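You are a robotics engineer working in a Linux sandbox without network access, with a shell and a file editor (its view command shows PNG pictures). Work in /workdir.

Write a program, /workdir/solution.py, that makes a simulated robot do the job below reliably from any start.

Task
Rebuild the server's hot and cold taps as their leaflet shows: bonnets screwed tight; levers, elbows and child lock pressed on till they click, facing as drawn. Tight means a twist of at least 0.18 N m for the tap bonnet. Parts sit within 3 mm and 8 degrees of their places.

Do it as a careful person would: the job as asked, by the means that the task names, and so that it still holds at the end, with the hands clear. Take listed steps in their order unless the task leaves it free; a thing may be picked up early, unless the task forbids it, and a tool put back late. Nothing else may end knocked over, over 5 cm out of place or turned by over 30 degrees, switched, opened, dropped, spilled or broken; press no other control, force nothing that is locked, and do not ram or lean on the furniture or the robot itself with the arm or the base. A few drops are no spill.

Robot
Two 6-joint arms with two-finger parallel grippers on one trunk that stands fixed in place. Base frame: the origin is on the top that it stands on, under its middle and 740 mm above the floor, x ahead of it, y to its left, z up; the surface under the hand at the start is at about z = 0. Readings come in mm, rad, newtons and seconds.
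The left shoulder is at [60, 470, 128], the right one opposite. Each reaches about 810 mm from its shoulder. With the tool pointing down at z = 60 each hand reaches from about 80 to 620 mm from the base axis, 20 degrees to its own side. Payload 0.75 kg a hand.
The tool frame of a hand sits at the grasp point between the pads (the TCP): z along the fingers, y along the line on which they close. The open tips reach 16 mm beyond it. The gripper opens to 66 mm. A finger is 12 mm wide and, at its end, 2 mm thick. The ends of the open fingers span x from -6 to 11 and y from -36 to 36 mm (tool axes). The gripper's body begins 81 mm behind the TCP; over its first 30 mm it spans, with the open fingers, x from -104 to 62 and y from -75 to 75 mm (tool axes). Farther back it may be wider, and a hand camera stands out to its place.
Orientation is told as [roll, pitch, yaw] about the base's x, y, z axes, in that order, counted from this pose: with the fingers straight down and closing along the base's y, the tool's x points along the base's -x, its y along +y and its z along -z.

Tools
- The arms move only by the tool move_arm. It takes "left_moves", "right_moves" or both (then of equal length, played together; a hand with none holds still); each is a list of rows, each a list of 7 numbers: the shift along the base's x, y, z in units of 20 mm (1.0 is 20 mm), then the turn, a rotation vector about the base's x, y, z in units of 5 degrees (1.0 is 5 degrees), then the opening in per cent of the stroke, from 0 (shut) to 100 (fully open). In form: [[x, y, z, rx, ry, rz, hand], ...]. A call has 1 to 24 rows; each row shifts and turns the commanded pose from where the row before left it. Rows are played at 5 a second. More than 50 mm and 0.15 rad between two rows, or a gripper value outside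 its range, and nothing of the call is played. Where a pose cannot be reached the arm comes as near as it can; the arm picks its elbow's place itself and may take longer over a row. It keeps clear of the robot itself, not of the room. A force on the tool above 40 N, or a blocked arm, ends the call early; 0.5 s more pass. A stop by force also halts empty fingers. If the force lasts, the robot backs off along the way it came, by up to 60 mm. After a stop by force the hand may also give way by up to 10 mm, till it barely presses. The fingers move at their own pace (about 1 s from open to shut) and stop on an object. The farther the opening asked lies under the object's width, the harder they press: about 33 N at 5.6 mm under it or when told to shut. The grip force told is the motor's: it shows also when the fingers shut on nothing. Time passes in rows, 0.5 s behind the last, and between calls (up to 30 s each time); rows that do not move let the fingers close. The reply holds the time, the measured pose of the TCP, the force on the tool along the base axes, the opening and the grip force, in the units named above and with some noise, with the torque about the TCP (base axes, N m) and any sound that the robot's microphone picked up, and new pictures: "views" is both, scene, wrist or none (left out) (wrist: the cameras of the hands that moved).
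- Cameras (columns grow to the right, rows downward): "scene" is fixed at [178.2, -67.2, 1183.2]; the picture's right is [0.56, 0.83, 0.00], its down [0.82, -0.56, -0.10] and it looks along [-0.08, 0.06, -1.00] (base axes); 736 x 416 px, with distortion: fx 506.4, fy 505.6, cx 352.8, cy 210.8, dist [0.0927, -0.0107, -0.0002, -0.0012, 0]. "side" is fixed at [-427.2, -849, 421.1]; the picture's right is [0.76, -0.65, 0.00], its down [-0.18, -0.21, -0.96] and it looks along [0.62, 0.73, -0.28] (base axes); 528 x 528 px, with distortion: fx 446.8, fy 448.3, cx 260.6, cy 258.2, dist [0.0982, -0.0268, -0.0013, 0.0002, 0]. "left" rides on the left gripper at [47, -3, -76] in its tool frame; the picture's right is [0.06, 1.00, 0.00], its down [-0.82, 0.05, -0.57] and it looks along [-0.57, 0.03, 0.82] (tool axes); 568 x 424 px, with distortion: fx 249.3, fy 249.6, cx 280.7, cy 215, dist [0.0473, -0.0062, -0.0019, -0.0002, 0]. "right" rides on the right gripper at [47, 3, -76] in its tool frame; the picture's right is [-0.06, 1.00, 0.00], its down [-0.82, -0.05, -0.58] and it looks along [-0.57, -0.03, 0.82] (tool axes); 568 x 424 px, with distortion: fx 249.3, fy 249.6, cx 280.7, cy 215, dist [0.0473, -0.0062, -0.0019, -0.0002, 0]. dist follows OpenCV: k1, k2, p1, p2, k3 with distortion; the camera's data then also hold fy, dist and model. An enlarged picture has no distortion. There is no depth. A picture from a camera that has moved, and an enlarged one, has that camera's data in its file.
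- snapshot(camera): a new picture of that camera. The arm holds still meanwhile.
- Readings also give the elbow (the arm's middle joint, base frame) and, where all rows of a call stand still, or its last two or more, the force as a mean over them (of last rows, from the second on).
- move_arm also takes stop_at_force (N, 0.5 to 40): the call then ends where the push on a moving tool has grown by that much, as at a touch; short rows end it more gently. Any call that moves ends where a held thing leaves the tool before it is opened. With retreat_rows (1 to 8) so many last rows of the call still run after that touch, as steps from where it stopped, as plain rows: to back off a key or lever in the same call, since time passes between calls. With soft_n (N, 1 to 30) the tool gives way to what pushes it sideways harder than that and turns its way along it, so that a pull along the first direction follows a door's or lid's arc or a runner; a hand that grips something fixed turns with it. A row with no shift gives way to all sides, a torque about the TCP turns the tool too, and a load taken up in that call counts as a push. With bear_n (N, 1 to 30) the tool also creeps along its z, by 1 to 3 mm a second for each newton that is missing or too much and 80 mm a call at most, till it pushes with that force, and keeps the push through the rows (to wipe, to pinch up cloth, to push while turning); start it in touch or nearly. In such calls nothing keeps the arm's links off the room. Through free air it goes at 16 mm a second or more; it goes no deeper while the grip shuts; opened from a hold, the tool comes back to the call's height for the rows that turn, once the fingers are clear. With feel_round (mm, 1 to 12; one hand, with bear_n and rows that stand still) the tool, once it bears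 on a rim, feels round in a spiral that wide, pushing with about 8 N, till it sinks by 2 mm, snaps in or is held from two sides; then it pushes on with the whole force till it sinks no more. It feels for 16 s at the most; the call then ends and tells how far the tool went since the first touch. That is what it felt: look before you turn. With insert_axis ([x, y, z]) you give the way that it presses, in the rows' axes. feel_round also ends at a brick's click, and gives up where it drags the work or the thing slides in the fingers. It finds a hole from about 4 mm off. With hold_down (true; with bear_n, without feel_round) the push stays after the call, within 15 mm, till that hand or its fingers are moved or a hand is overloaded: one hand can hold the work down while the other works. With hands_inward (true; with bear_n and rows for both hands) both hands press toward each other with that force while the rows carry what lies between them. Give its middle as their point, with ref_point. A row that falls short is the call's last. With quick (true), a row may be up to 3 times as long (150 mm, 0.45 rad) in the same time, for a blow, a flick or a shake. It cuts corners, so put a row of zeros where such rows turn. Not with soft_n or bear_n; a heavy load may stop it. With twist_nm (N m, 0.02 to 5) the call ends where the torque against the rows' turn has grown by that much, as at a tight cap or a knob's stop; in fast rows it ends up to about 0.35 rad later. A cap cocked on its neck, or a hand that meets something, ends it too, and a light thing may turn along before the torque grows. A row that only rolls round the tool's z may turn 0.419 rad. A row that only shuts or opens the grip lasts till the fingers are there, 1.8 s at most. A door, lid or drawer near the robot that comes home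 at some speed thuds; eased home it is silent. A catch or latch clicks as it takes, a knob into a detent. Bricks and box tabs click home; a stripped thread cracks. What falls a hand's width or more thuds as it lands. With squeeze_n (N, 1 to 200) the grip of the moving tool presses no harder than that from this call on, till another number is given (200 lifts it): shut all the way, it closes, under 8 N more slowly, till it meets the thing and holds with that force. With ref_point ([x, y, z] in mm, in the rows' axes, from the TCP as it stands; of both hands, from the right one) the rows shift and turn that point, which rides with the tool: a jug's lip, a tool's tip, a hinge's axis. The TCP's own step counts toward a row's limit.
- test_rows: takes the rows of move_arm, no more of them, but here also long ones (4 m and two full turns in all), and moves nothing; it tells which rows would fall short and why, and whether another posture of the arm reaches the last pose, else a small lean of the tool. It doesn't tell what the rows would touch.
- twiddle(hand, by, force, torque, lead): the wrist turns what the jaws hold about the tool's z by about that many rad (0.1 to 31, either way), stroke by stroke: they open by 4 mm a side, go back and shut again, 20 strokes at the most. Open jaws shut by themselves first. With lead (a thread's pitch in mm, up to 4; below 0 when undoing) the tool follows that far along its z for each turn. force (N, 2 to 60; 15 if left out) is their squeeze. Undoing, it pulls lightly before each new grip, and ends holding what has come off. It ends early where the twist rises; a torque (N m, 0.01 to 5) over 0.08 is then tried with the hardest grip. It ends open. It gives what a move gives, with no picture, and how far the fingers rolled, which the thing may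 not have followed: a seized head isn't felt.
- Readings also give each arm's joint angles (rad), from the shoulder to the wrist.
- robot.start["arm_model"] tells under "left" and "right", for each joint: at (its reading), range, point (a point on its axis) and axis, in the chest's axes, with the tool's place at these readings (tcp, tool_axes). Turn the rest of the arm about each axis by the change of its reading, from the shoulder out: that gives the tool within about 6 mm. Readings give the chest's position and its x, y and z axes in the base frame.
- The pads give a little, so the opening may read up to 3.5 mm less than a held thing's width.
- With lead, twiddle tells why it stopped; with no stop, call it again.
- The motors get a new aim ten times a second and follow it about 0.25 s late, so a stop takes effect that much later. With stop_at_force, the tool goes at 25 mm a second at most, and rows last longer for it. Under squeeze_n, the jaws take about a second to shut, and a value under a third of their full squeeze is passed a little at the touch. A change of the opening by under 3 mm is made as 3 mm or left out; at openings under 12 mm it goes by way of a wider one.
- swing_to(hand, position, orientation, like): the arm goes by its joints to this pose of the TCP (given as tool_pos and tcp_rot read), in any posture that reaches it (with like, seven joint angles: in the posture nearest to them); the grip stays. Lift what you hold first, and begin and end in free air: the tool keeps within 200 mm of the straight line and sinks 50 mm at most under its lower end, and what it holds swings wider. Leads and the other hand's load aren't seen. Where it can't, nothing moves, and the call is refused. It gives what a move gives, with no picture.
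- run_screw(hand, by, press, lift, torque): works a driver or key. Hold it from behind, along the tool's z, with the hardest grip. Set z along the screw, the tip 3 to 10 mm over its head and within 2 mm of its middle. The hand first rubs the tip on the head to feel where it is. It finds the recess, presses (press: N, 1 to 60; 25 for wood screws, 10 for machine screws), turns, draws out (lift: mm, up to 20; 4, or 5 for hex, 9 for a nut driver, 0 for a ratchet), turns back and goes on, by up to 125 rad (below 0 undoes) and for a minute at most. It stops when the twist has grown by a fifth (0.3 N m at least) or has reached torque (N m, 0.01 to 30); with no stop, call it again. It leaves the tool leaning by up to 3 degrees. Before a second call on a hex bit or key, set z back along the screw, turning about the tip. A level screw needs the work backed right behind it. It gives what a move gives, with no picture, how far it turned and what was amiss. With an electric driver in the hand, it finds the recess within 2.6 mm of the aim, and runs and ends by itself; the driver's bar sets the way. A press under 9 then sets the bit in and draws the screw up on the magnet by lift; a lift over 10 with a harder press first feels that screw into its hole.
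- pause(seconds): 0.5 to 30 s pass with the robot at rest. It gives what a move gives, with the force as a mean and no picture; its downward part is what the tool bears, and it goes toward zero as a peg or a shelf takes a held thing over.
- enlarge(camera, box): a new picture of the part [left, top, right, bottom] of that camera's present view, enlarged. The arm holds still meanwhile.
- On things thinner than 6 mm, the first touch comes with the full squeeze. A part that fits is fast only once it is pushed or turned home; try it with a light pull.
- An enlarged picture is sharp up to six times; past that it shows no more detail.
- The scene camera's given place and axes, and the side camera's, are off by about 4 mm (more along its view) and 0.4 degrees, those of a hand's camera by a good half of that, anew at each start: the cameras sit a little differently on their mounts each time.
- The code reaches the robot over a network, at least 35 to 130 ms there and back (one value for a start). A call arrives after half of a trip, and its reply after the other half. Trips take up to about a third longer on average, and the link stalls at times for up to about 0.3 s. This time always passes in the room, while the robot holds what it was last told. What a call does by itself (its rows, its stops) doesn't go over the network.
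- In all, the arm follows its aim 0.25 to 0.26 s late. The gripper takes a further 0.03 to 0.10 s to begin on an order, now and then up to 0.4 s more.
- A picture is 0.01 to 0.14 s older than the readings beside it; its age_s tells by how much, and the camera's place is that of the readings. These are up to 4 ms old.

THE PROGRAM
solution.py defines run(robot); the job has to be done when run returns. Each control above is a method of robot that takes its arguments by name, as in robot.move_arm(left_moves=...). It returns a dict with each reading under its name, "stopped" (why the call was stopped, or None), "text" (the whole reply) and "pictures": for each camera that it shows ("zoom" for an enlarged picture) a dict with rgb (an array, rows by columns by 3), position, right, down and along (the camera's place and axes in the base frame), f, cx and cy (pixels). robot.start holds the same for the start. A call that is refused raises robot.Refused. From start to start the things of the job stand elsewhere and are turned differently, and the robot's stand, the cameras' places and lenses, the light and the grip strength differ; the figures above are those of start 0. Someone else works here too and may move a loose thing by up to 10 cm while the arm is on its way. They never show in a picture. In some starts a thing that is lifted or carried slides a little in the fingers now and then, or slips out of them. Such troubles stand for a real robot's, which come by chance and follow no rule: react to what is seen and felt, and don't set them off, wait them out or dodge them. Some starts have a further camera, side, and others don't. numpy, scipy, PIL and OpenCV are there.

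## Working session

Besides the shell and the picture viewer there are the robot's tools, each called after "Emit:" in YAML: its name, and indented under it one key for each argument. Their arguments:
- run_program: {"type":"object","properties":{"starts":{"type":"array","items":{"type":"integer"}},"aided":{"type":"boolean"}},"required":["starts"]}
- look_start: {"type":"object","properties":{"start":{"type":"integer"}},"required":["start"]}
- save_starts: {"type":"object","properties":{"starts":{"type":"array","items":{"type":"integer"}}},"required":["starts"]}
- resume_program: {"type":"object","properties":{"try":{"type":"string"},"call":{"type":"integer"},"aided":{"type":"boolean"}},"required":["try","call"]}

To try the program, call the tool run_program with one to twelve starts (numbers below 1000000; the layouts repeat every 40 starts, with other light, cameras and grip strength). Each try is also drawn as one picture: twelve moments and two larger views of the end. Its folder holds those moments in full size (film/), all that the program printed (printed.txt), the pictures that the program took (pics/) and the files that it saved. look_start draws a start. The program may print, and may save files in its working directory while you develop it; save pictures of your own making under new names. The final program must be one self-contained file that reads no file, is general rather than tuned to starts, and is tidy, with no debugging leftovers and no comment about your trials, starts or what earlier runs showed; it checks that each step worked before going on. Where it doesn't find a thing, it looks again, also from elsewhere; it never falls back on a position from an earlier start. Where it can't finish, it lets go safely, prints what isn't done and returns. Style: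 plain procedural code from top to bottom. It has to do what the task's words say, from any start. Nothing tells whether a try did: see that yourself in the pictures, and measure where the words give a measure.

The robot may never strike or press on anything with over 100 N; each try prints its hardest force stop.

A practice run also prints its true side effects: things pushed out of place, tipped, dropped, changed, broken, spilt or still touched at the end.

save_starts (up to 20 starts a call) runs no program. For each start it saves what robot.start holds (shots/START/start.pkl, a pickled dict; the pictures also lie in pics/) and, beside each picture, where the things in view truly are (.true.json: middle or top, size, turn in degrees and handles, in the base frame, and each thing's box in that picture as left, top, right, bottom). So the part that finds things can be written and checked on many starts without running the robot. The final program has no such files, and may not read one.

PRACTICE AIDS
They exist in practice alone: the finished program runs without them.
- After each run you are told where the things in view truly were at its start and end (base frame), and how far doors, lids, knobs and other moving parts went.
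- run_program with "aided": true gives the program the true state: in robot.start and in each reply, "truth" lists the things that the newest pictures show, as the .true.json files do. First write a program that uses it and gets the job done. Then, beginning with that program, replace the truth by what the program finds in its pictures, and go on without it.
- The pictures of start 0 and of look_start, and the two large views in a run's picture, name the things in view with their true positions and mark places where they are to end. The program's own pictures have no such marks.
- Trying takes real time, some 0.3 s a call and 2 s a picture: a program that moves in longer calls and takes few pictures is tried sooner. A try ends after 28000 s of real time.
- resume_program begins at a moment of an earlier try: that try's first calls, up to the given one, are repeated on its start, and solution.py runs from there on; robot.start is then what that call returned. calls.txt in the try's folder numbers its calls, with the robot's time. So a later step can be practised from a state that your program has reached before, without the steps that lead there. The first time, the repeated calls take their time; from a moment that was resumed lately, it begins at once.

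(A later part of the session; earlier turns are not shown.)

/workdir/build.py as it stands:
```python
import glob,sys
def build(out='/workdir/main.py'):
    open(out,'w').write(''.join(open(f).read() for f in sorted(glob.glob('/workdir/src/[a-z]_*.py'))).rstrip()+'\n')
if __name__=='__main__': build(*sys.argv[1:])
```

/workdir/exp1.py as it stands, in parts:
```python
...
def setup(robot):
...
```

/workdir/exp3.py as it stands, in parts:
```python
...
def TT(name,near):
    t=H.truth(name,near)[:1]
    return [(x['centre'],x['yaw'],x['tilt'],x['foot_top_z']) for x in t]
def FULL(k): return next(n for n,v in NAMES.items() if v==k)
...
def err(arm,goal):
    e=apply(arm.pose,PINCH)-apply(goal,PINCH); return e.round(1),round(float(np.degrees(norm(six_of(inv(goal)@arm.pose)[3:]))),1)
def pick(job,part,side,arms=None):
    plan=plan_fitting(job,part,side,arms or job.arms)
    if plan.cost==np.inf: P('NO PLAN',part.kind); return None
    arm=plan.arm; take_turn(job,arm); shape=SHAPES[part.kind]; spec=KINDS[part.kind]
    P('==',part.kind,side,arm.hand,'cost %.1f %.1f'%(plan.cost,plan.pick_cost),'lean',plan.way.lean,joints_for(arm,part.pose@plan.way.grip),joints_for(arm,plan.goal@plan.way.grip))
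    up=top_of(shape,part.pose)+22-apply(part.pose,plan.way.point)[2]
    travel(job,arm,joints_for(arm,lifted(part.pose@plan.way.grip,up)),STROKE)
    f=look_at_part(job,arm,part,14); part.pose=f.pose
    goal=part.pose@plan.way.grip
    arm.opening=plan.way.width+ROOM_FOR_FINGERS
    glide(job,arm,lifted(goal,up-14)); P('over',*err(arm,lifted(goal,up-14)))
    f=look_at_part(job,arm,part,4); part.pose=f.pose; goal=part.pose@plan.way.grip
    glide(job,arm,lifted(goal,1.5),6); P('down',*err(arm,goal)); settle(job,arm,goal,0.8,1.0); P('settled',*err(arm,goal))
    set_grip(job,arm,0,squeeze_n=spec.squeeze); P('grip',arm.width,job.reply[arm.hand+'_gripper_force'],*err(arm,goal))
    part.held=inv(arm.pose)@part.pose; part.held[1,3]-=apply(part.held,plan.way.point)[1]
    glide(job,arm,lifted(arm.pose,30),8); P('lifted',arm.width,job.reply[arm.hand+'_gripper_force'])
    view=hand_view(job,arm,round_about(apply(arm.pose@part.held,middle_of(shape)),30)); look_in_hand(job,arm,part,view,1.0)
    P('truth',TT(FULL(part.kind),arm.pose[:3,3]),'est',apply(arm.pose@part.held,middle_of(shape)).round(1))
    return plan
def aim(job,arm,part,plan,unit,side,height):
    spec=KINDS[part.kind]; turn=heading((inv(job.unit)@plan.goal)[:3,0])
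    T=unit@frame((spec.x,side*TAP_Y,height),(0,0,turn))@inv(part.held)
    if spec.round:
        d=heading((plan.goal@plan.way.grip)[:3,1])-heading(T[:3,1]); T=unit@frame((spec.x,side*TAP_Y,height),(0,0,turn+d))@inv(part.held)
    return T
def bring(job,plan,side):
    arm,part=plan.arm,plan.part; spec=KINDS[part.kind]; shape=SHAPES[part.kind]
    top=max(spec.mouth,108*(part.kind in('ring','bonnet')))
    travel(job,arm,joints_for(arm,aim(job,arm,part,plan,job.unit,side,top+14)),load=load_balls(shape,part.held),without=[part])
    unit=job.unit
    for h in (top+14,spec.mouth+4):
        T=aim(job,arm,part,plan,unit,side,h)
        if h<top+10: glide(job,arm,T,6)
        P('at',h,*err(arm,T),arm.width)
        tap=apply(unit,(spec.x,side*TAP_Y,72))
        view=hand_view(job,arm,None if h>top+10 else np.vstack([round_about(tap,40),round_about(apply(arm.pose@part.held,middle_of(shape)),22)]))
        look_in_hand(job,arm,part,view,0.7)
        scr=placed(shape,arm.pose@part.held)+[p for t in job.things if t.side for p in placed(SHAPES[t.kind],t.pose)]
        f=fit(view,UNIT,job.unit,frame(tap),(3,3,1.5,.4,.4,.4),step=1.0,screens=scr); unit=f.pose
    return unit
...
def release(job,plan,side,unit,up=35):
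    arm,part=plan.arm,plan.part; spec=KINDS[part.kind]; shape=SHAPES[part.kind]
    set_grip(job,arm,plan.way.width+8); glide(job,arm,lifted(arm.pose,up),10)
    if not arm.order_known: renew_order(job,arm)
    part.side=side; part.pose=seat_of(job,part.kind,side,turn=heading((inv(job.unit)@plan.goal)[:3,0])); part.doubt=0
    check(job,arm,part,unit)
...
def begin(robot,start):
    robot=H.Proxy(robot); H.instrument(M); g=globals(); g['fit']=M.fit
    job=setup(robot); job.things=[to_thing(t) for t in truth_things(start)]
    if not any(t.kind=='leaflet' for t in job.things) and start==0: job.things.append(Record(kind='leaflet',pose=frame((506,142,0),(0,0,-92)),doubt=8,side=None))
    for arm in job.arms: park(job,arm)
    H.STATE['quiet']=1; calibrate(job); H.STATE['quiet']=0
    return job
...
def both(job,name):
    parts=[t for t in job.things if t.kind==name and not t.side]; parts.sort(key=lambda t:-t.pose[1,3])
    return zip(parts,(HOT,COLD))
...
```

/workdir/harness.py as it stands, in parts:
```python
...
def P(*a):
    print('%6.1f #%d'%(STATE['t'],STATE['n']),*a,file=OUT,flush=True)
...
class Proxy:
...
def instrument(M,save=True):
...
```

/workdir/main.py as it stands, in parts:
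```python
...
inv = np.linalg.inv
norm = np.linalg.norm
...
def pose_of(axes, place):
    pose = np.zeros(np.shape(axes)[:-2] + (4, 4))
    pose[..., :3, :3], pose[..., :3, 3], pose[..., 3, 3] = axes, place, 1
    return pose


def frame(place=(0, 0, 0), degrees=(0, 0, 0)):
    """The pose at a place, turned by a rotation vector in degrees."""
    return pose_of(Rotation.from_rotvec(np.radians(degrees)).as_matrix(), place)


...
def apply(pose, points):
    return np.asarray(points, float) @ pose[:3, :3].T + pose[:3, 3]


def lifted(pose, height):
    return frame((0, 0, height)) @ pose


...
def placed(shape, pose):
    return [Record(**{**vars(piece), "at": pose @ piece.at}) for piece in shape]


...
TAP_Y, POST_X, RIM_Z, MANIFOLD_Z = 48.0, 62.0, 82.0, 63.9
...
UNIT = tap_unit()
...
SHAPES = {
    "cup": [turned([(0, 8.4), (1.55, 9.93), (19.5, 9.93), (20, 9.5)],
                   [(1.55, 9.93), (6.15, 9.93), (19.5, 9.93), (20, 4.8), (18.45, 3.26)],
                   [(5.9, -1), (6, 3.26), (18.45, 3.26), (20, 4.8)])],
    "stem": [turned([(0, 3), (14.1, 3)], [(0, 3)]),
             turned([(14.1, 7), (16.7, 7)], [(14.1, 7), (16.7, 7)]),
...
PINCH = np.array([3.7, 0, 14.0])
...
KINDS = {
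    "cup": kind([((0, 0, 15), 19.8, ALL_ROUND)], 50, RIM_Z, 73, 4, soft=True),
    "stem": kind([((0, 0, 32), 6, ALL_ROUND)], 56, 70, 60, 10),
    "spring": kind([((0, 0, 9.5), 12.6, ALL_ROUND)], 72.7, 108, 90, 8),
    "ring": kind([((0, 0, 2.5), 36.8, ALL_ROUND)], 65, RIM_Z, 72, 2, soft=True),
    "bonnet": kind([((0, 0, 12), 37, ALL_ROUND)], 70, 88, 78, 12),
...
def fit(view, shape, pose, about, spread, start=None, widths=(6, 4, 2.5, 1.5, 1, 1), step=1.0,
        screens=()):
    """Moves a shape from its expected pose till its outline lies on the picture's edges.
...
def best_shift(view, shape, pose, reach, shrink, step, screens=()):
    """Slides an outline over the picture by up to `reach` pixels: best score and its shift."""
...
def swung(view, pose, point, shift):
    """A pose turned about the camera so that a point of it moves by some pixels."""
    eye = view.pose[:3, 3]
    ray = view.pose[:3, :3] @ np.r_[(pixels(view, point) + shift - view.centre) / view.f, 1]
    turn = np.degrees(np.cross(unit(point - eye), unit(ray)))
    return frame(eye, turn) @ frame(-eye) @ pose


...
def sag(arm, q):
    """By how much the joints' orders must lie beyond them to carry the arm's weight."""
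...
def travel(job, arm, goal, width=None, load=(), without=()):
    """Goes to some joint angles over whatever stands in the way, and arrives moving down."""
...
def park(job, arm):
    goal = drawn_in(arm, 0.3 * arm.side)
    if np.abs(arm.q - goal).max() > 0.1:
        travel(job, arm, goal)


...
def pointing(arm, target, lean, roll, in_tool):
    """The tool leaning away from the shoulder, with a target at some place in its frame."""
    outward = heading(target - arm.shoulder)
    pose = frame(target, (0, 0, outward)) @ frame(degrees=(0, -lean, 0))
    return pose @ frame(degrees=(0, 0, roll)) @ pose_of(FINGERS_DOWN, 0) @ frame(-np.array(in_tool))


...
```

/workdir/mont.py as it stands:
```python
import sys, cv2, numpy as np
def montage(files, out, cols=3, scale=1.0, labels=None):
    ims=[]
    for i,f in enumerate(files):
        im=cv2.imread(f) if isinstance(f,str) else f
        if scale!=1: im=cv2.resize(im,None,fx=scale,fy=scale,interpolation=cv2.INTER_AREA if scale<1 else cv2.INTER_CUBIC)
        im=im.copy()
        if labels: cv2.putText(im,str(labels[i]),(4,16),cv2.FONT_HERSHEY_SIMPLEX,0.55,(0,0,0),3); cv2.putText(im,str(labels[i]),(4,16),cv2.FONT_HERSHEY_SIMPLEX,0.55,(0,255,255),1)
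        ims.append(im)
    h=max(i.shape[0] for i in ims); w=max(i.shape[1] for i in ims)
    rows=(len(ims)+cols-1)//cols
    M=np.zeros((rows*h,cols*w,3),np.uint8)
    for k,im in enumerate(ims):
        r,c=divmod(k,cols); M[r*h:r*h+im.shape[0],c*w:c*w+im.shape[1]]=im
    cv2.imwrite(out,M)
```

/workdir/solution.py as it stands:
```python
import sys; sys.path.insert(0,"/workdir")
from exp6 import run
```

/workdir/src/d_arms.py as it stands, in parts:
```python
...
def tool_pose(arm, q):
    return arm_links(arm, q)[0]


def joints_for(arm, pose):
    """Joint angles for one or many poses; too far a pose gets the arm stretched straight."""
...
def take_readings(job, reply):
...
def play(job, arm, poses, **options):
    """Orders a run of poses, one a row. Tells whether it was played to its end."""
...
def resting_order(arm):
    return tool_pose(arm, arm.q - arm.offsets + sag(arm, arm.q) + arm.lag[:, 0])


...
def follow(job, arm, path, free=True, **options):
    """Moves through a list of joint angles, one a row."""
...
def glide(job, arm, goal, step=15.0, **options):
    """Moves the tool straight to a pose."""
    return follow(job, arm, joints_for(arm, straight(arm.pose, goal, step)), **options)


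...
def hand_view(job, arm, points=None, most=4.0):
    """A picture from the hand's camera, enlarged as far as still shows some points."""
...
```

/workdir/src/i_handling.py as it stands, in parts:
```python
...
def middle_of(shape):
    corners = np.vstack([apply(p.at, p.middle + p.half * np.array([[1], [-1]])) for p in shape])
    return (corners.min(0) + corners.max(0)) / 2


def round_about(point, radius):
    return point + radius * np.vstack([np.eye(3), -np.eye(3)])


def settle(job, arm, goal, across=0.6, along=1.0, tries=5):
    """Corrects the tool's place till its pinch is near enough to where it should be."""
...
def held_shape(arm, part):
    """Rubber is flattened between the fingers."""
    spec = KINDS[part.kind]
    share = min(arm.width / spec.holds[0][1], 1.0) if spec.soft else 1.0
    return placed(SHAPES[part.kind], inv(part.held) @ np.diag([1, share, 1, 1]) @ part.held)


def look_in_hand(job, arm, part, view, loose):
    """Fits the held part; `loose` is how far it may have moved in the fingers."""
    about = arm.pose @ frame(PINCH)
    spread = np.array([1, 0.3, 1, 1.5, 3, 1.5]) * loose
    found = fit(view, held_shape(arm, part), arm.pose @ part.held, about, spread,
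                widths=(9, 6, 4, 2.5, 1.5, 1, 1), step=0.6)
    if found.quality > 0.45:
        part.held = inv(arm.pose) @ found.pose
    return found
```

Emit:
run_program:
  starts: [0,40]
  aided: true

```text
start 0: the program ran to its end; ended at 165 s after 115 calls; force stops 0; side effects: none; picture: runs/015_start0/film.png
truly, at the start (base frame, mm): valve cup middle [96.0, 118.0, 10.0], turned -171.0 degrees; valve stem middle [361.0, 198.0, 26.0], turned 149.0 degrees; valve spring middle [339.0, 261.0, 8.0], turned 134.0 degrees; sealing ring middle [232.0, 350.0, 21.0], turned -78.0 degrees; valve cup middle [100.0, -5.0, 10.0], turned 144.0 degrees; valve stem middle [191.0, -127.0, 26.0], turned -122.0 degrees; valve spring middle [279.0, 195.0, 8.0], turned -139.0 degrees; sealing ring middle [286.0, -285.0, 21.0], turned -69.0 degrees; tap bonnet middle [28.0, 94.0, 12.0], turned 93.0 degrees; red tap lever middle [6.0, -300.0, 13.0], turned -27.0 degrees; inlet elbow middle [350.0, 362.0, 8.0], turned -113.0 degrees; tap bonnet middle [121.0, -113.0, 12.0], turned -75.0 degrees; blue tap lever middle [45.0, 306.0, 10.0], turned -4.0 degrees; inlet elbow middle [22.0, -90.0, 8.0], turned 131.0 degrees; child lock button middle [121.0, 62.0, 7.0], turned 55.0 degrees; tap parts block middle [242.0, 303.0, 10.0], turned -78.0 degrees
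truly, at the end (base frame, mm): valve cup middle [96.0, 118.0, 10.0], turned -171.0 degrees; valve stem middle [361.0, 198.0, 26.0], turned 149.0 degrees; valve spring middle [339.0, 261.0, 8.0], turned 134.0 degrees; sealing ring middle [231.0, 350.0, 21.0], turned -78.0 degrees; valve cup middle [100.0, -5.0, 10.0], turned 144.0 degrees; valve stem middle [191.0, -127.0, 26.0], turned -122.0 degrees; valve spring middle [279.0, 195.0, 8.0], turned -139.0 degrees; sealing ring middle [248.0, -284.0, 10.0], turned -67.0 degrees; tap bonnet middle [28.0, 94.0, 12.0], turned 93.0 degrees; red tap lever middle [6.0, -300.0, 13.0], turned -27.0 degrees; inlet elbow middle [350.0, 362.0, 8.0], turned -113.0 degrees; tap bonnet middle [121.0, -113.0, 12.0], turned -75.0 degrees; blue tap lever middle [45.0, 306.0, 10.0], turned -4.0 degrees; inlet elbow middle [22.0, -90.0, 8.0], turned 131.0 degrees; child lock button middle [121.0, 62.0, 7.0], turned 55.0 degrees; tap parts block middle [264.0, -245.0, 10.0], turned -67.0 degrees

start 40: the program ran to its end; ended at 143 s after 99 calls; force stops 0; side effects: none; picture: runs/015_start40/film.png
truly, at the start (base frame, mm): valve cup middle [96.0, 118.0, 10.0], turned -171.0 degrees; valve stem middle [361.0, 198.0, 26.0], turned 149.0 degrees; valve spring middle [339.0, 261.0, 8.0], turned 134.0 degrees; sealing ring middle [232.0, 350.0, 21.0], turned -78.0 degrees; valve cup middle [100.0, -5.0, 10.0], turned 144.0 degrees; valve stem middle [191.0, -127.0, 26.0], turned -122.0 degrees; valve spring middle [279.0, 195.0, 8.0], turned -139.0 degrees; sealing ring middle [286.0, -285.0, 21.0], turned -69.0 degrees; tap bonnet middle [28.0, 94.0, 12.0], turned 93.0 degrees; red tap lever middle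 [6.0, -300.0, 13.0], turned -27.0 degrees; inlet elbow middle [350.0, 362.0, 8.0], turned -113.0 degrees; tap bonnet middle [121.0, -113.0, 12.0], turned -75.0 degrees; blue tap lever middle [45.0, 306.0, 10.0], turned -4.0 degrees; inlet elbow middle [22.0, -90.0, 8.0], turned 131.0 degrees; child lock button middle [121.0, 62.0, 7.0], turned 55.0 degrees; tap parts block middle [269.0, -240.0, 10.0], turned -69.0 degrees
truly, at the end (base frame, mm): valve cup middle [96.0, 118.0, 10.0], turned -171.0 degrees; valve stem middle [361.0, 198.0, 26.0], turned 149.0 degrees; valve spring middle [339.0, 261.0, 8.0], turned 134.0 degrees; sealing ring middle [191.0, 339.0, 9.0], turned -153.0 degrees; valve cup middle [100.0, -5.0, 10.0], turned 144.0 degrees; valve stem middle [191.0, -127.0, 26.0], turned -122.0 degrees; valve spring middle [279.0, 195.0, 8.0], turned -139.0 degrees; sealing ring middle [291.0, -286.0, 21.0], turned -68.0 degrees; tap bonnet middle [28.0, 94.0, 12.0], turned 93.0 degrees; red tap lever middle [6.0, -300.0, 13.0], turned -27.0 degrees; inlet elbow middle [350.0, 362.0, 8.0], turned -113.0 degrees; tap bonnet middle [121.0, -113.0, 12.0], turned -75.0 degrees; blue tap lever middle [45.0, 306.0, 10.0], turned -4.0 degrees; inlet elbow middle [22.0, -90.0, 8.0], turned 131.0 degrees; child lock button middle [121.0, 62.0, 7.0], turned 55.0 degrees; tap parts block middle [272.0, -241.0, 10.0], turned -68.0 degrees
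```

```bash
cd /workdir && for s in 0 40; do echo == $s; grep -E "RING|<move|<pause" runs/015_start$s/out.txt | cut -c8-330; done
```

```text
== 0
#37 RING 34.5 [(32.5, 1.0), (33.9, 1.9), (33.8, 1.3), (33.6, 0.3), 'lift', (33.8, 1.0, 19), (33.6, 0.0, 19), (33.8, 0.9, 24), (33.4, 0.0, 34), (33.4, 0.1)] [([232.0, 351.0, 21.0], -78.0, 0, [18.0, 23.0])] pinch [228.3 351.2  36.7]
#52   <move_arm> {} stopped in row 1 (left hand): the held thing left the tool [cmd=meas]
#58 RING 35 [(35.2, 2.4), (35.5, 3.8), (35.5, 4.0), (35.5, 3.7), 'lift', (34.7, 1.0, 16), (34.7, 0.9, 18), (34.7, 1.4, 23), (34.7, 0.6, 33), (34.6, 0.1)] [([232.0, 351.0, 21.0], -78.0, 0, [18.0, 23.0])] pinch [229.5 351.   34.6]
#69   <move_arm> {} stopped in row 2 (left hand): the held thing left the tool [cmd=meas]
#75 RING 34 [(35.0, 5.1), (35.5, 6.5), (35.5, 6.5), (35.5, 6.9), 'lift', (33.9, 1.6, 16), (33.8, 0.4, 19), (33.8, 1.2, 24), (33.4, 0.0, 34), (33.4, 0.1)] [([231.0, 350.0, 21.0], -78.0, 0, [18.0, 23.0])] pinch [231.3 354.7  33.2]
#83   <move_arm> {'squeeze_n': 200} stopped in row 1 (right hand): the held thing left the tool [cmd=meas]
#87   <move_arm> {} stopped in row 2 (right hand): the held thing left the tool [cmd=meas]
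#88   <move_arm> {} stopped in row 2 (right hand): the held thing left the tool [cmd=meas]
#93 RING 33 [(34.6, 8.6), (35.4, 11.4), (35.4, 11.2), (35.4, 11.1), 'lift', (32.6, 2.4, 18), (32.3, 1.1, 20), (32.2, 0.9, 24), (31.8, 0.1, 34), (31.8, 0.1)] [([286.0, -286.0, 21.0], -68.0, 0, [18.0, 23.0])] pinch [ 294.4 -278.6   41.8]
#105   <move_arm> {} stopped in row 1 (right hand): the held thing left the tool [cmd=meas]
#111 RING 32 [(33.8, 12.6), (33.4, 9.5), (33.8, 11.8), (33.4, 10.4), 'lift', (31.7, 4.0, 18), (31.7, 4.0, 20), (31.7, 3.7, 25), (31.5, 3.2, 35), (30.4, 0.1)] [([248.0, -284.0, 10.0], -67.0, 23, [0.0, 19.0])] pinch [ 292.3 -281.1   37.7]
== 40
#35   <move_arm> {} stopped in row 3 (left hand): the held thing left the tool [cmd=meas]
#37 RING 31 [(35.1, 20.9), (35.1, 20.9), (35.1, 21.3), (35.1, 21.4), 'lift', (31.9, 3.7, 19), (32.1, 3.6, 20), (31.9, 3.2, 25), (32.1, 4.5, 34), (30.0, 0.0)] [([191.0, 339.0, 9.0], -153.0, 158, [-2.0, 20.0])] pinch [234.9 351.   36.3]
#59 RING 29 [(31.5, 12.9), (31.5, 13.3), (31.5, 13.5), (31.5, 12.7), 'lift', (31.3, 13.2, 18), (31.3, 13.0, 22), (31.3, 12.3, 26), (31.3, 12.8, 35), (31.3, 12.8)] [([285.0, -286.0, 40.0], -68.0, 6, [35.0, 46.0])] pinch [ 293.3 -282.6   37.4]
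#78 RING 27 [(30.9, 19.3), (30.9, 19.3), (30.9, 19.2), (30.9, 19.7), 'lift', (30.9, 19.1, 18), (30.9, 19.5, 22), (30.9, 19.8, 26), (30.9, 19.1, 36), (30.9, 19.6)] [([287.0, -284.0, 41.0], -68.0, 0, [39.0, 44.0])] pinch [ 295.5 -280.8   37.2]
#96 RING 29 [(34.9, 32.1), (34.9, 31.8), (34.9, 32.2), (34.9, 32.6), 'lift', (31.1, 11.7, 18), (31.1, 11.9, 22), (31.1, 12.1, 25), (31.1, 11.9, 37), (31.1, 11.7)] [([287.0, -283.0, 41.0], -68.0, 0, [38.0, 43.0])] pinch [ 295.7 -279.5   35.9]
```

```bash
cd /workdir && for s in 40 80 120; do echo == $s; awk '/== cup 1/{p=1} /== cup -1/{p=0} p' runs/013_start$s/out.txt | cut -c8-170 | grep -vE "over|down|settled"; done; python -c "
from mont import montage
montage(['runs/013_start%d/fits/%03d.jpg'%(s,k) for s in (40,80,120) for k in (9,10,11,12)],'tmp/a.png',4,0.8)"
```

```text
== 40
#22 == cup 1 left cost 0.5 0.0 lean 0.0 [-1.47  0.2   2.02  0.    0.92 -0.05] [-1.23  0.23  1.7  -0.    1.21  0.08]
#25   fit4 cup q0.88 n 345 d [-0.2  0.4  0.9] [-0.1 -0.2  0. ] at [ 99.4 120.4   0.9]
#27   fit5 cup q0.88 n 345 d [ 0.1 -0.2 -0.6] [-0.   0.1 -0. ] at [ 99.5 120.2   0.4]
#30 grip 17.6 2.7 [-0.3  0.5 -1.5] 0.2
#31 lifted 17.4 2.8
#32   fit6 cup q0.80 n 242 d [ 0.4  0.2 -0.1] [ 0.  -0.3  0. ] at [ 99.8 119.   32.1]
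#32 truth [([96.0, 117.0, 42.0], -170.0, 0, [32.0, 52.0])] est [ 99.8 119.1  42.1]
#33 at 96.0 [ 0.1  1.  -0.5] 0.5 17.4
#34   fit7 cup q0.68 n 221 d [ 0.1 -0.1 -0.1] [0.3 1.1 0. ] at [196.2  91.8  95.6]
#34   fit8 unit q0.81 n 1021 d [-0.3  0.   0.1] [0.  0.1 0.1] at [196.1  42.6   0.1]
#35 at 86.0 [ 0.9 -0.6 -1. ] 0.3 17.4
#36   fit9 cup q0.76 n 242 d [ 0.1  0.1 -0.2] [-0.2 -0.8 -0. ] at [197.2  90.   85.3]
#36   fit10 unit q0.69 n 404 d [-0.3  0.2 -0. ] [-0.   0.1  0.1] at [196.2  42.7   0. ]
#42   fit11 cup q0.44 n 222 d [ 2.2 -0.2 -1.1] [ 3.2 -5.9 -0.8] at [194.2  90.9  77. ]
#42 PROBE cup (0, 0) miss [ 0.1 -0.2] after [-0.2 -0.9  2.8] dF [ 2. -4.  8.] w 17.4 [([191.0, 89.0, 87.0], -163.0, 13, [75.0, 99.0])]
#45   fit12 cup q0.69 n 141 d [ 0.  -0.7  0.2] [-0.2 -0.4  0. ] at [196.2  90.   50.2]
#45 RESULT cup [([192.0, 88.0, 60.0], -160.0, 0, [50.0, 70.0])] tap [196.4  90.5]
== 80
#23 == cup 1 left cost 0.5 0.0 lean 0.0 [-1.47  0.2   2.02  0.    0.92 -0.05] [-1.22  0.23  1.7   0.    1.21  0.08]
#26   fit4 cup q0.89 n 347 d [-0.3  0.4  1.1] [-0.1  0.   0. ] at [ 99.9 120.    1.1]
#28   fit5 cup q0.88 n 345 d [ 0.1 -0.2 -0.4] [ 0.   0.1 -0. ] at [ 99.9 120.2   0.8]
#35 grip 16.8 4.7 [-0.3  1.1 -0.5] 0.4
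#36 lifted 16.5 5.0
#37   fit6 cup q0.78 n 239 d [ 0.1  0.2 -0.2] [-0.2 -0.3 -0.1] at [ 99.7 120.2  31.2]
#37 truth [([95.0, 118.0, 40.0], -171.0, 0, [30.0, 50.0])] est [ 99.6 120.3  41.2]
#38 at 96.0 [ 0.5  0.9 -0.3] 0.2 16.5
#39   fit7 cup q0.65 n 213 d [ 0.1 -0.1  0.1] [0.  0.4 0. ] at [197.6  91.5  95.6]
#39   fit8 unit q0.82 n 1045 d [-0.7 -0.1 -0. ] [0.  0.2 0.1] at [196.6  42.4  -0.1]
#40 at 86.0 [ 1.3 -0.3 -0.3] 0.4 16.5
#41   fit9 cup q0.73 n 238 d [ 0.   0.1 -0.2] [ 0.  -0.3 -0. ] at [198.   90.2  85.8]
#41   fit10 unit q0.72 n 396 d [-0.3 -0.4  0.2] [0.2 0.2 0. ] at [196.9  42.4   0. ]
#49   fit11 cup q0.80 n 218 d [ 1.7  0.1 -1.6] [ -0.7 -18.9  -0.2] at [197.5  89.6  77.1]
#49 PROBE cup (0, 0) miss [-1.2 -0. ] after [ 2.3 -0.   1.2] dF [-1.  5. 12.] w 16.8 [([192.0, 90.0, 86.0], -165.0, 22, [73.0, 99.0])]
#52   fit12 cup q0.12 n 139 d [-0.2  0.1 -1.3] [ 0.  -0.1 -0. ] at [196.7  90.3  49. ]
#52 RESULT cup [([192.0, 90.0, 86.0], -165.0, 22, [73.0, 99.0])] tap [197.3  90.5]
== 120
#23 == cup 1 left cost 0.5 0.0 lean 0.0 [-1.47  0.2   2.02  0.    0.92 -0.05] [-1.23  0.23  1.7   0.    1.21  0.08]
#26   fit4 cup q0.87 n 345 d [-0.3  0.4  0.8] [-0.1 -0.1 -0. ] at [ 98.7 120.8   0.8]
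#28   fit5 cup q0.87 n 343 d [ 0.  -0.1 -0.4] [ 0.  0. -0.] at [ 98.7 120.8   0.4]
#31 grip 16.8 3.8 [ 0.  -3.2  0.1] 0.5
#32 lifted 16.9 3.5
#33   fit6 cup q0.79 n 278 d [-0.4  0.1 -0.4] [ 0.4 -0.2  0.2] at [ 98.4 119.8  31.6]
#33 truth [([95.0, 118.0, 42.0], -171.0, 0, [31.0, 52.0])] est [ 98.4 120.   41.6]
#34 at 96.0 [0.1 1.4 0.3] 0.4 16.9
#35   fit7 cup q0.70 n 265 d [ 0.1 -0.1 -0.2] [ 0.1  1.  -0.1] at [195.8  92.3  96.5]
#35   fit8 unit q0.78 n 940 d [-0.4 -0.1  0.2] [ 0.   0.1 -0. ] at [195.5  42.5   0.2]
#36 at 86.0 [-0.1 -0.2  0.8] 0.3 16.9
#37   fit9 cup q0.71 n 275 d [ 0.1  0.1 -0.2] [-0.  -0.7  0.1] at [195.5  90.3  87.2]
#37   fit10 unit q0.73 n 405 d [-0.3  0.   0.3] [-0.3  0.1 -0. ] at [195.5  42.3   0.5]
#42   fit11 cup q0.42 n 249 d [ 2.1 -0.2 -2.6] [ 3.2 -1.9 -0.6] at [193.3  92.1  79. ]
#42 PROBE cup (0, 0) miss [0.  0.2] after [ 0.2 -0.7  3.3] dF [-1. -1. 15.] w 16.9 [([191.0, 88.0, 88.0], -165.0, 11, [76.0, 100.0])]
#45   fit12 cup q0.11 n 173 d [-0.  -0.3  2.3] [ 0.1  0.  -0. ] at [195.4  90.3  52.5]
#45 RESULT cup [([192.0, 90.0, 86.0], -165.0, 21, [73.0, 99.0])] tap [195.8  90.7]
```

View /workdir/tmp/a.png

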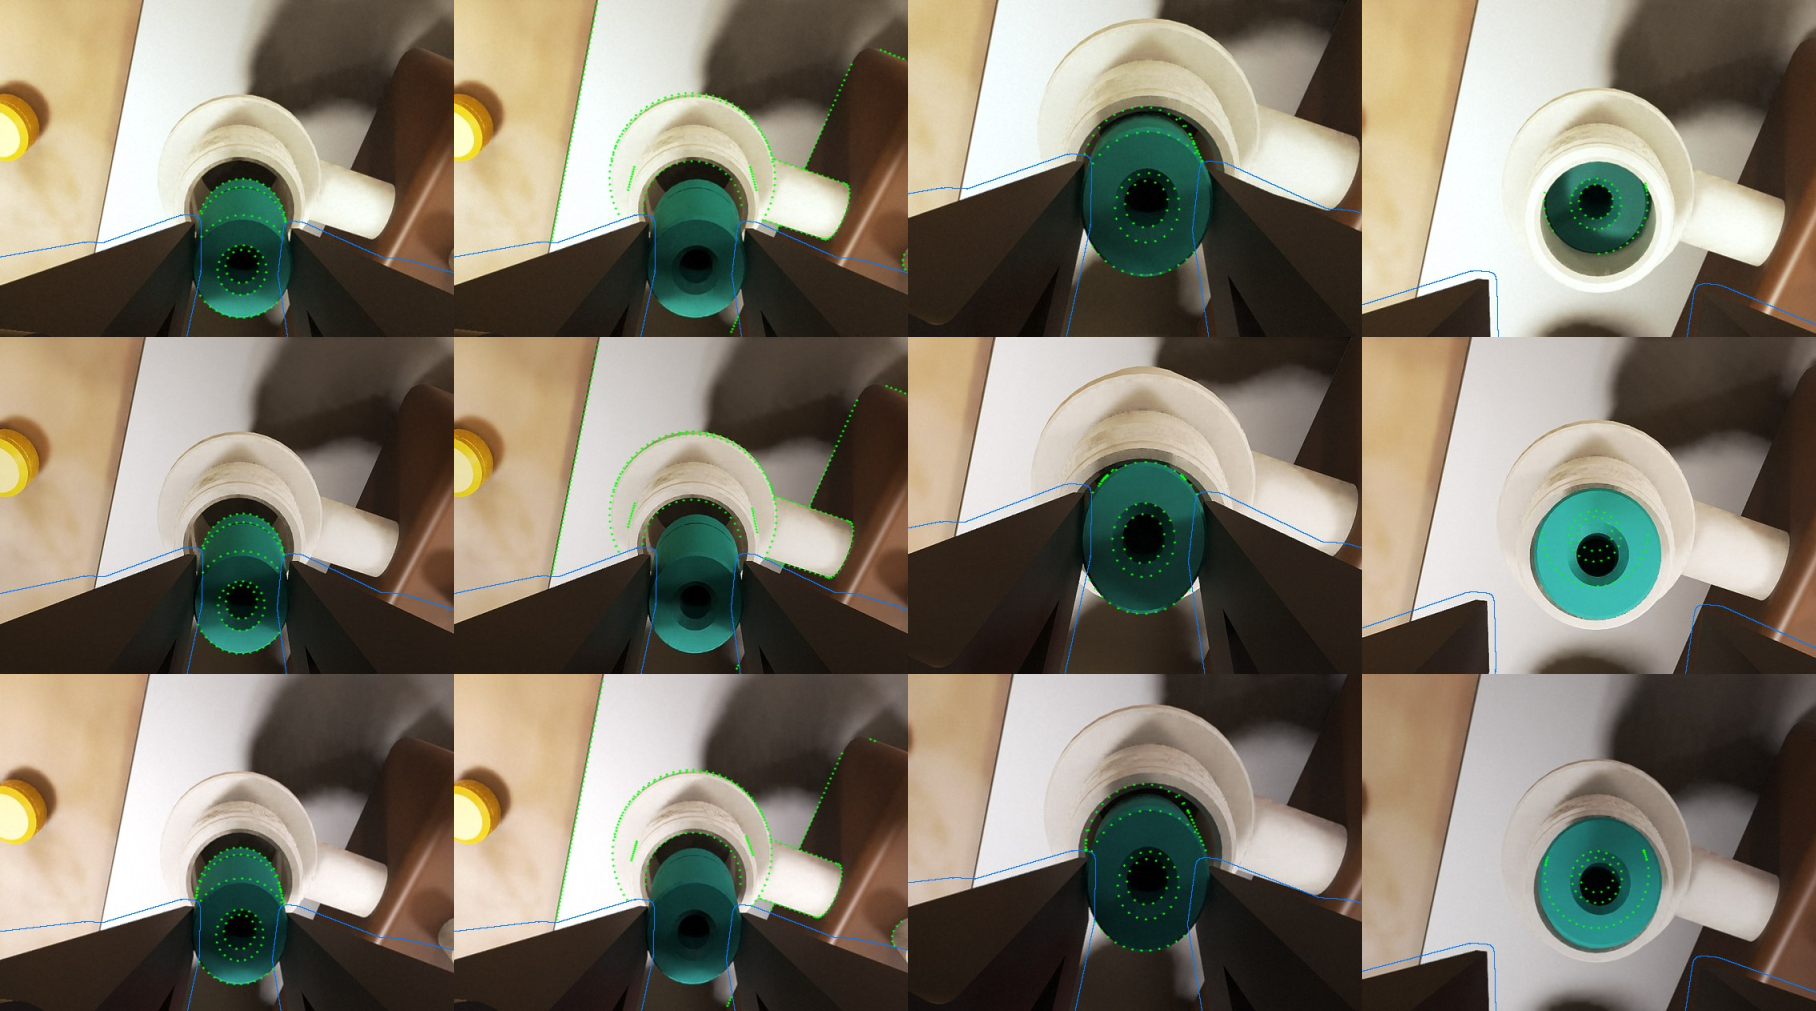

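```bash
cd /workdir
cat > exp7.py <<'E'
from exp3 import *
def nudge(job,arm,shift,joints,rows=1,centre=True,**k):
    q=arm.q; p=apply(arm.pose,PINCH)
    J=np.array([(apply(tool_pose(arm,q+1e-4*np.eye(6)[j]),PINCH)-p)/1e-4 for j in joints]).T
    use=np.abs(shift)>0
    dq=np.zeros(6); dq[joints]=np.linalg.lstsq(J[use],np.array(shift)[use],rcond=None)[0]
    base=q-arm.offsets+sag(arm,q)+arm.lag[:,0]
    O=np.array([base+dq*s+np.sign(dq)*arm.lag[:,1] for s in np.arange(1,rows+1)/rows])
    if not centre: O[:,dq==0]=joints_for(arm,arm.order)[dq==0]
    play(job,arm,tool_pose(arm,O),**k)
    P('nudge',joints,'want',apply(tool_pose(arm,q+dq),PINCH)-p,'err',apply(arm.pose,PINCH)-apply(tool_pose(arm,q+dq),PINCH),'dq',(dq*1000).round(1),'e',((arm.q-q-dq)*1000).round(1))
def run(robot):
    robot=H.Proxy(robot); H.instrument(M); job=setup(robot); rng=np.random.default_rng(1)
    for arm in job.arms: park(job,arm)
    arm=job.arms[0]
    for tgt,lean in (((192,88,150),0),((300,-40,150),20)):
        T=pointing(arm,np.array(tgt,float),lean,0,PINCH); travel(job,arm,joints_for(arm,lifted(T,10))); glide(job,arm,T,3)
        def still(n):
            for k in range(n):
                q=arm.q; p=apply(arm.pose,PINCH)
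                if k%2: take_readings(job,robot.pause(seconds=1.5))
                else: play(job,arm,[arm.order])
                P('still',apply(arm.pose,PINCH)-p,((arm.q-q)*1000).round(1))
        still(4); P('lag',(arm.lag*1000).T.round(1).tolist())
        q=arm.q; play(job,arm,[resting_order(arm)]); P('centred',((arm.q-q)*1000).round(1)); still(4)
        for k in range(8):
            s=rng.normal(0,1,3); s[2]=0; nudge(job,arm,s,[3,4])
        for k in range(4): nudge(job,arm,[0,0,-5],[1],3)
        nudge(job,arm,[0,0,20],[1],3)
        for k in range(2): nudge(job,arm,[0,0,-11],[1],5)
E
sed -i 's/exp6/exp7/' solution.py
```

```text
(no output)
```

Emit:
run_program:
  starts: [0]
  aided: true

```text
start 0: the program ran to its end; ended at 74 s after 54 calls; force stops 0; side effects: none; picture: runs/016_start0/film.png
truly, at the start (base frame, mm): valve cup middle [96.0, 118.0, 10.0], turned -171.0 degrees; valve stem middle [361.0, 198.0, 26.0], turned 149.0 degrees; valve spring middle [339.0, 261.0, 8.0], turned 134.0 degrees; sealing ring middle [232.0, 350.0, 21.0], turned -78.0 degrees; valve cup middle [100.0, -5.0, 10.0], turned 144.0 degrees; valve stem middle [191.0, -127.0, 26.0], turned -122.0 degrees; valve spring middle [279.0, 195.0, 8.0], turned -139.0 degrees; sealing ring middle [286.0, -285.0, 21.0], turned -69.0 degrees; tap bonnet middle [28.0, 94.0, 12.0], turned 93.0 degrees; red tap lever middle [6.0, -300.0, 13.0], turned -27.0 degrees; inlet elbow middle [350.0, 362.0, 8.0], turned -113.0 degrees; tap bonnet middle [121.0, -113.0, 12.0], turned -75.0 degrees; blue tap lever middle [45.0, 306.0, 10.0], turned -4.0 degrees; inlet elbow middle [22.0, -90.0, 8.0], turned 131.0 degrees; child lock button middle [121.0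, 62.0, 7.0], turned 55.0 degrees; tap parts block middle [242.0, 303.0, 10.0], turned -78.0 degrees
truly, at the end (base frame, mm): valve cup middle [96.0, 118.0, 10.0], turned -171.0 degrees; valve stem middle [361.0, 198.0, 26.0], turned 149.0 degrees; valve spring middle [339.0, 261.0, 8.0], turned 134.0 degrees; sealing ring middle [232.0, 350.0, 21.0], turned -78.0 degrees; valve cup middle [100.0, -5.0, 10.0], turned 144.0 degrees; valve stem middle [191.0, -127.0, 26.0], turned -122.0 degrees; valve spring middle [279.0, 195.0, 8.0], turned -139.0 degrees; sealing ring middle [286.0, -285.0, 21.0], turned -69.0 degrees; tap bonnet middle [28.0, 94.0, 12.0], turned 93.0 degrees; red tap lever middle [6.0, -300.0, 13.0], turned -27.0 degrees; inlet elbow middle [350.0, 362.0, 8.0], turned -113.0 degrees; tap bonnet middle [121.0, -113.0, 12.0], turned -75.0 degrees; blue tap lever middle [45.0, 306.0, 10.0], turned -4.0 degrees; inlet elbow middle [22.0, -90.0, 8.0], turned 131.0 degrees; child lock button middle [121.0, 62.0, 7.0], turned 55.0 degrees; tap parts block middle [269.0, -240.0, 10.0], turned -69.0 degrees
```

```bash
cd /workdir && cut -c8-200 runs/016_start0/out.txt | tail -n +4 | sed 's/  */ /g'
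```

```text
#5 still [-0. 0. -0.3] [ 0. 0.2 0.8 -0. -0.9 0. ]
#6 still [-0.2 0.01 -0.5 ] [-0.5 0.7 0.7 0. -0.4 -0.5]
#7 still [-0.03 0.09 -0.2 ] [ 1.1 -0.2 0.9 -2. -0.7 1.4]
#8 still [-0.11 0.33 -0.39] [ 0. 0.5 0.7 0. 0.8 -0. ]
#8 lag [[0.4, -3.1, -2.2, 1.3, 4.1, -0.5], [2.2, 14.4, 7.8, 1.7, 3.3, 1.2]]
#9 centred [-0.7 -0.3 0.7 -0. -0.4 -0.7]
#10 still [ 0.1 -0.1 0.1] [ 0.2 0.4 -0.8 0. 0.5 0.1]
#11 still [ 0.1 -0.1 0.3] [ 0.2 0.2 -1.4 0. 1.1 0.1]
#12 still [ 0. -0. 0.1] [ 0. -0.1 -0.3 0. 0.3 -0. ]
#13 still [ 0.01 0.07 -0.01] [ 0.1 -1.6 2.2 -0. -2.6 0.1]
#14 nudge [3, 4] want [0.35 0.82 0.01] err [-0.02 -0.16 0. ] dq [0. 0. 0. 2.8 3.1 0. ] e [-0.3 1.1 -1.5 0.2 1.3 -0.8]
#15 nudge [3, 4] want [-1.3 0.9 0.04] err [-0.33 -0.35 0.29] dq [ 0. 0. 0. -4.4 6. 0. ] e [ 0.8 1.3 -2.7 -3.6 2.5 2. ]
#16 nudge [3, 4] want [-0.54 0.58 0.03] err [ 0.44 -0.58 0.07] dq [ 0. 0. 0. -1.5 3.4 0. ] e [-0.2 -0.2 -0.1 1.5 -3.1 -0.2]
#17 nudge [3, 4] want [ 0.29 0.03 -0. ] err [ 0.13 -0.79 0.09] dq [ 0. 0. 0. 1.4 -0.3 0. ] e [ 0.4 -0.7 0.7 -1.4 -4.6 0.4]
#18 nudge [3, 4] want [-0.74 -0.16 0.01] err [ 0.52 -0.14 0.09] dq [ 0. 0. 0. -3.5 0.4 0. ] e [-0.2 0.7 -1.3 2.5 0.2 -0.1]
#19 nudge [3, 4] want [ 0.6 0.04 -0.01] err [-0.59 -0.07 0.1 ] dq [ 0. 0. 0. 2.7 -0.7 0. ] e [ 0. -1.4 1.6 -2.7 -1.4 0. ]
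#20 nudge [3, 4] want [-0.78 -0.26 0.01] err [0.46 0.05 0.09] dq [ 0. 0. 0. -3.9 0.1 0. ] e [ 0.1 0.3 -0.7 1.9 0.4 1.4]
#21 nudge [3, 4] want [-0.28 1.29 0.04] err [ 0.39 -0.56 -0.03] dq [0. 0. 0. 0.8 6.1 0. ] e [-0.2 -0.8 1.1 1.3 -4.5 -0.5]
#22 nudge [1] want [ 0.07 -0.21 -5. ] err [-0.22 -0.13 0.15] dq [ 0. 12.4 0. 0. 0. 0. ] e [-0.7 -0.2 -0.3 0. 0. -0.7]
#23 nudge [1] want [ 0.05 -0.15 -5. ] err [ 0.51 -0.99 0.92] dq [ 0. 12.4 0. 0. 0. 0. ] e [ 0.9 -2.2 -0.3 -1. -4.9 0.1]
#24 nudge [1] want [ 0.03 -0.1 -5. ] err [ 0.45 -1.06 1.31] dq [ 0. 12.3 0. 0. 0. 0. ] e [ 0.2 -3.7 0.5 0. -6.1 0.3]
#25 nudge [1] want [ 0.02 -0.06 -5. ] err [ 0.15 -0.65 1.13] dq [ 0. 12.3 0. 0. 0. 0. ] e [-0.2 -2.4 -0.7 0.1 -2.2 0.8]
#26 nudge [1] want [-0.22 0.63 19.99] err [-0.71 -0.48 -0.57] dq [ 0. -49.1 0. 0. 0. 0. ] e [-0.3 1.9 -0.6 -3.3 -0.1 -0.8]
#27 nudge [1] want [ 0.15 -0.45 -11.01] err [ 0.36 -0.9 0.78] dq [ 0. 27.1 0. 0. 0. 0. ] e [ 0.1 -3. 1.4 0.1 -6.5 0.2]
#28 nudge [1] want [ 0.06 -0.19 -11. ] err [-0.09 -0.93 0.79] dq [ 0. 27. 0. 0. 0. 0.] e [ 0. -1.3 -1.1 -1.9 -2.6 1.4]
#31 still [ 0.2 0.1 -0.4] [ 0.4 0.1 1.2 -0.2 -1.3 0.5]
#32 still [ 0.11 0.12 -0.5 ] [-0.1 0.7 0.3 1.1 0. -0.6]
#33 still [ 0. -0. -0.2] [ 0. 0.1 0.6 -0. -0.6 0. ]
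#34 still [ 0.09 0.03 -0.5 ] [ 0.2 1.8 -1.8 -0.1 2. 0.2]
#34 lag [[1.0, 5.6, -7.0, 3.5, 10.0, -3.0], [2.2, 10.8, 7.8, 1.2, 3.3, 1.2]]
#35 centred [ 0.1 -1.1 2.2 -0.1 1.9 0.1]
#36 still [0. 0. 0.1] [ 0. -0. -0.3 0. 0.3 -0. ]
#37 still [ 0.1 -0.2 0.3] [ 0. 0.8 -2.4 -0. 1.6 0. ]
#38 still [ 0. -0.1 0.1] [-0.1 0.3 -0.9 0. 0.6 -0.1]
#39 still [ 0.2 -0. 0.3] [ 0.4 0.3 -1.5 -0.1 1.2 0.4]
#40 nudge [3, 4] want [-2.71 -1.89 0.21] err [ 0.22 0.48 -0.21] dq [ 0. 0. 0. -16.4 -2.7 0. ] e [ 0.4 -0. 0.4 1. 1.3 0.5]
#41 nudge [3, 4] want [-0.42 0.21 -0.11] err [ 0.1 -0.43 -0.19] dq [ 0. 0. 0. -1.4 1.8 0. ] e [-0. 0.3 0.6 -0.4 -2.7 -0.3]
#42 nudge [3, 4] want [ 2.11 -1.11 0.6 ] err [-0.35 1.23 -0.5 ] dq [ 0. 0. 0. 7.1 -9.4 0. ] e [-1. -0.6 1.4 4.1 4.6 -2.4]
#43 nudge [3, 4] want [2.04 0.65 0.09] err [-1.41 -0.43 0.11] dq [ 0. 0. 0. 10.7 -1.4 0. ] e [ 0.3 0.3 -1.1 -8.2 2.3 1.2]
#44 nudge [3, 4] want [-0.51 -1.65 0.43] err [ 0.71 -0.18 0.28] dq [ 0. 0. 0. -5.9 -6.2 0. ] e [ 0.2 0.4 -1.2 2.2 -0.9 -0.2]
#45 nudge [3, 4] want [ 0.11 -1.23 0.39] err [-0.21 0.79 -0.29] dq [ 0. 0. 0. -2.2 -5.7 0. ] e [-0.1 -0.2 0.5 1.1 3.4 0.3]
#46 nudge [3, 4] want [-0.07 -0.94 0.28] err [ 0.17 0.84 -0.18] dq [ 0. 0. 0. -2.4 -4.1 0. ] e [ 0.1 0.5 -1.2 2.4 4.7 0.1]
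#47 nudge [3, 4] want [0.1 0.04 0. ] err [ 0.34 -1. 0.1 ] dq [ 0. 0. 0. 0.5 -0. 0. ] e [-0.1 0.2 0.4 -0.5 -5.6 0. ]
#48 nudge [1] want [ 0.03 -0.07 -5. ] err [-0.33 0.12 -1.61] dq [0. 8.8 0. 0. 0. 0. ] e [ 0.4 2. 1.3 -2.4 -0.1 1.3]
#49 nudge [1] want [ 0.01 -0.02 -5. ] err [-0.18 0.98 -1.41] dq [0. 8.8 0. 0. 0. 0. ] e [ 0.5 -0.9 5.5 -0.2 -1.4 0.6]
#50 nudge [1] want [-0.01 0.03 -5. ] err [-0.21 -0.94 1.4 ] dq [0. 8.8 0. 0. 0. 0. ] e [-0.6 -4.6 4.9 -1.3 -9.2 -1.8]
#51 nudge [1] want [-0.03 0.06 -5. ] err [ 0.13 -0.16 1.6 ] dq [0. 8.8 0. 0. 0. 0. ] e [ 0.1 -6.9 8.1 -0.1 -10.1 0.3]
#52 nudge [1] want [-0.02 0.05 20. ] err [-0.59 -0.12 -9.68] dq [ 0. -35.3 0. 0. 0. 0. ] e [ 0.1 15.4 3. -3.2 -2.1 1.5]
#53 nudge [1] want [ -0.03 0.06 -11. ] err [0.17 0.13 0.38] dq [ 0. 19.4 0. 0. 0. 0. ] e [-0.4 -4.6 7.6 2.2 -8.4 -1.2]
#54 nudge [1] want [ -0.12 0.25 -11. ] err [ 0.33 -0.3 1.99] dq [ 0. 19.4 0. 0. 0. 0. ] e [ 0.8 -5.2 3.7 -1.5 -5.9 1.5]
```

```bash
cd /workdir && python - <<'E'
s=open('/workdir/src/i_handling.py').read()
a=s.index('def look_in_hand(')
s=s[:a]+'''def look_in_hand(arm, part, view, screens=()):
    """Fits the held part anew. It may have slid between the pads, or swung about them."""
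    shape, about = held_shape(arm, part), arm.pose @ frame(PINCH)
    widths = (9, 6, 4, 2.5, 1.5, 1, 1)
    found = fit(view, shape, arm.pose @ part.held, about, (1, 0.3, 1, 1.5, 3, 1.5), None, widths,
                0.6, screens)
    if found.quality < 0.85 * part.quality:
        scale = view.f / norm(about[:3, 3] - view.pose[:3, 3])
        trials = []
        for swing in range(-32, 33, 8):
            for depth in (-4, 0, 4):
                pose = about @ frame((0, 0, depth), (0, swing, 0)) @ frame(-PINCH) @ part.held
                score, shift = best_shift(view, shape, pose, 4 * scale, 3, 1.0, screens)
                trials.append((score, swung(view, pose, about[:3, 3], shift)))
        for _, pose in sorted(trials, key=lambda trial: -trial[0])[:3]:
            other = fit(view, shape, pose, about, (2, 0.6, 2.5, 2, 5, 2), None, widths, 0.6, screens)
            if other.quality > found.quality + 0.05:
                found = other
    if found.quality > 0.35:
        part.held, part.quality = inv(arm.pose) @ found.pose, (part.quality + found.quality) / 2
    return found


def stir_down(job, arm, start, goal, radius, rows=20):
    """Lowers the tool in small circles, so that the held part's edge doesn't stick on a rim."""
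    share = np.arange(1, rows + 1) / rows
    angle, size = np.arange(rows) * 2 * np.pi / 5, radius * np.minimum(1, 2 * (1 - share))
    places = start[:3, 3] + np.outer(share, goal[:3, 3] - start[:3, 3])
    places[:, :2] += size[:, None] * np.c_[np.cos(angle), np.sin(angle)]
    path = joints_for(arm, pose_of(np.tile(goal[:3, :3], (rows, 1, 1)), places))
    return follow(job, arm, path, free=False)
'''
open('/workdir/src/i_handling.py','w').write(s)
s=open('/workdir/exp3.py').read()
s=s.replace('look_in_hand(job,arm,part,view,1.0)','part.quality=.75; look_in_hand(arm,part,view)').replace('look_in_hand(job,arm,part,view,0.7)','look_in_hand(arm,part,view)')
open('/workdir/exp3.py','w').write(s)
E
python build.py
cat > exp8.py <<'E'
from exp3 import *
import exp3
def probe(job,plan,side,offs):
    arm,part=plan.arm,plan.part; spec=KINDS[part.kind]; shape=SHAPES[part.kind]
    unit=bring(job,plan,side)
    for i,(ox,oy,r) in enumerate(offs):
        Y=arm.pose[:3,1]*[1,1,0]; Y/=norm(Y); X=np.cross(Y,[0,0,-1]); U=frame(X*ox+Y*oy)@unit
        T0=aim(job,arm,part,plan,U,side,spec.mouth+1.5); glide(job,arm,T0,3); settle(job,arm,T0,0.5,1.5); e0=err(arm,T0)[0]; F0=np.array(job.reply[arm.hand+'_ft_force'])
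        T=aim(job,arm,part,plan,U,side,spec.let_go); stir_down(job,arm,T0,T,r); e=err(arm,T)[0]; F=np.array(job.reply[arm.hand+'_ft_force'])
        tap=apply(unit,(spec.x,side*TAP_Y,80))
        view=hand_view(job,arm,round_about(apply(arm.pose@part.held,middle_of(shape)),28))
        f=look_in_hand(arm,part,view,placed(UNIT,unit)); Z=f.pose[:3,2]; t=TT(FULL(part.kind),tap)[0]
        P('PROBE',(ox,oy,r),'miss',np.round([e0@X+ox,e0@Y+oy],1),'after',np.round([e@X+ox,e@Y+oy,e[2]],1),'dF',(F-F0).round(0),'w',arm.width,'est',np.degrees([Z@X,Z@Y]).round(0),round(f.pose[2,3]+10),'q%.2f'%f.quality,'true',t[2],t[0][2])
        if i==len(offs)-1 or abs(arm.width-plan.way.width)>6: break
        glide(job,arm,lifted(arm.pose,14),4)
        for k in range(2):
            view=hand_view(job,arm,np.vstack([round_about(tap,36),round_about(apply(arm.pose@part.held,middle_of(shape)),22)]))
            look_in_hand(arm,part,view)
            if k==0: glide(job,arm,aim(job,arm,part,plan,unit,side,spec.mouth+4),4)
        unit=M.fit(view,UNIT,job.unit,frame(tap),(3,3,1.5,.4,.4,.4),step=1.0,screens=placed(shape,arm.pose@part.held)).pose
    release(job,plan,side,unit)
def run(robot):
    S=int(os.getcwd().split('start')[-1]); V=S//40
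    job=begin(robot,S%40); exp3.sided=lambda *a:None
    KINDS['cup'].squeeze=3; r=(0,1,1.8,1.3)[V]
    if V==3: KINDS['cup'].squeeze=7
    for part,side in both(job,'cup'):
        plan=pick(job,part,side)
        probe(job,plan,side,[(x,y,r) for x,y in ([(0,0),(.7,0),(-.7,0),(1.4,0),(-1.4,0),(0,0)] if side>0 else [(0,0),(0,1),(0,-1),(1,1),(-1,-1),(0,0)])])
E
sed -i 's/exp7/exp8/' solution.py
```

```text
(no output)
```

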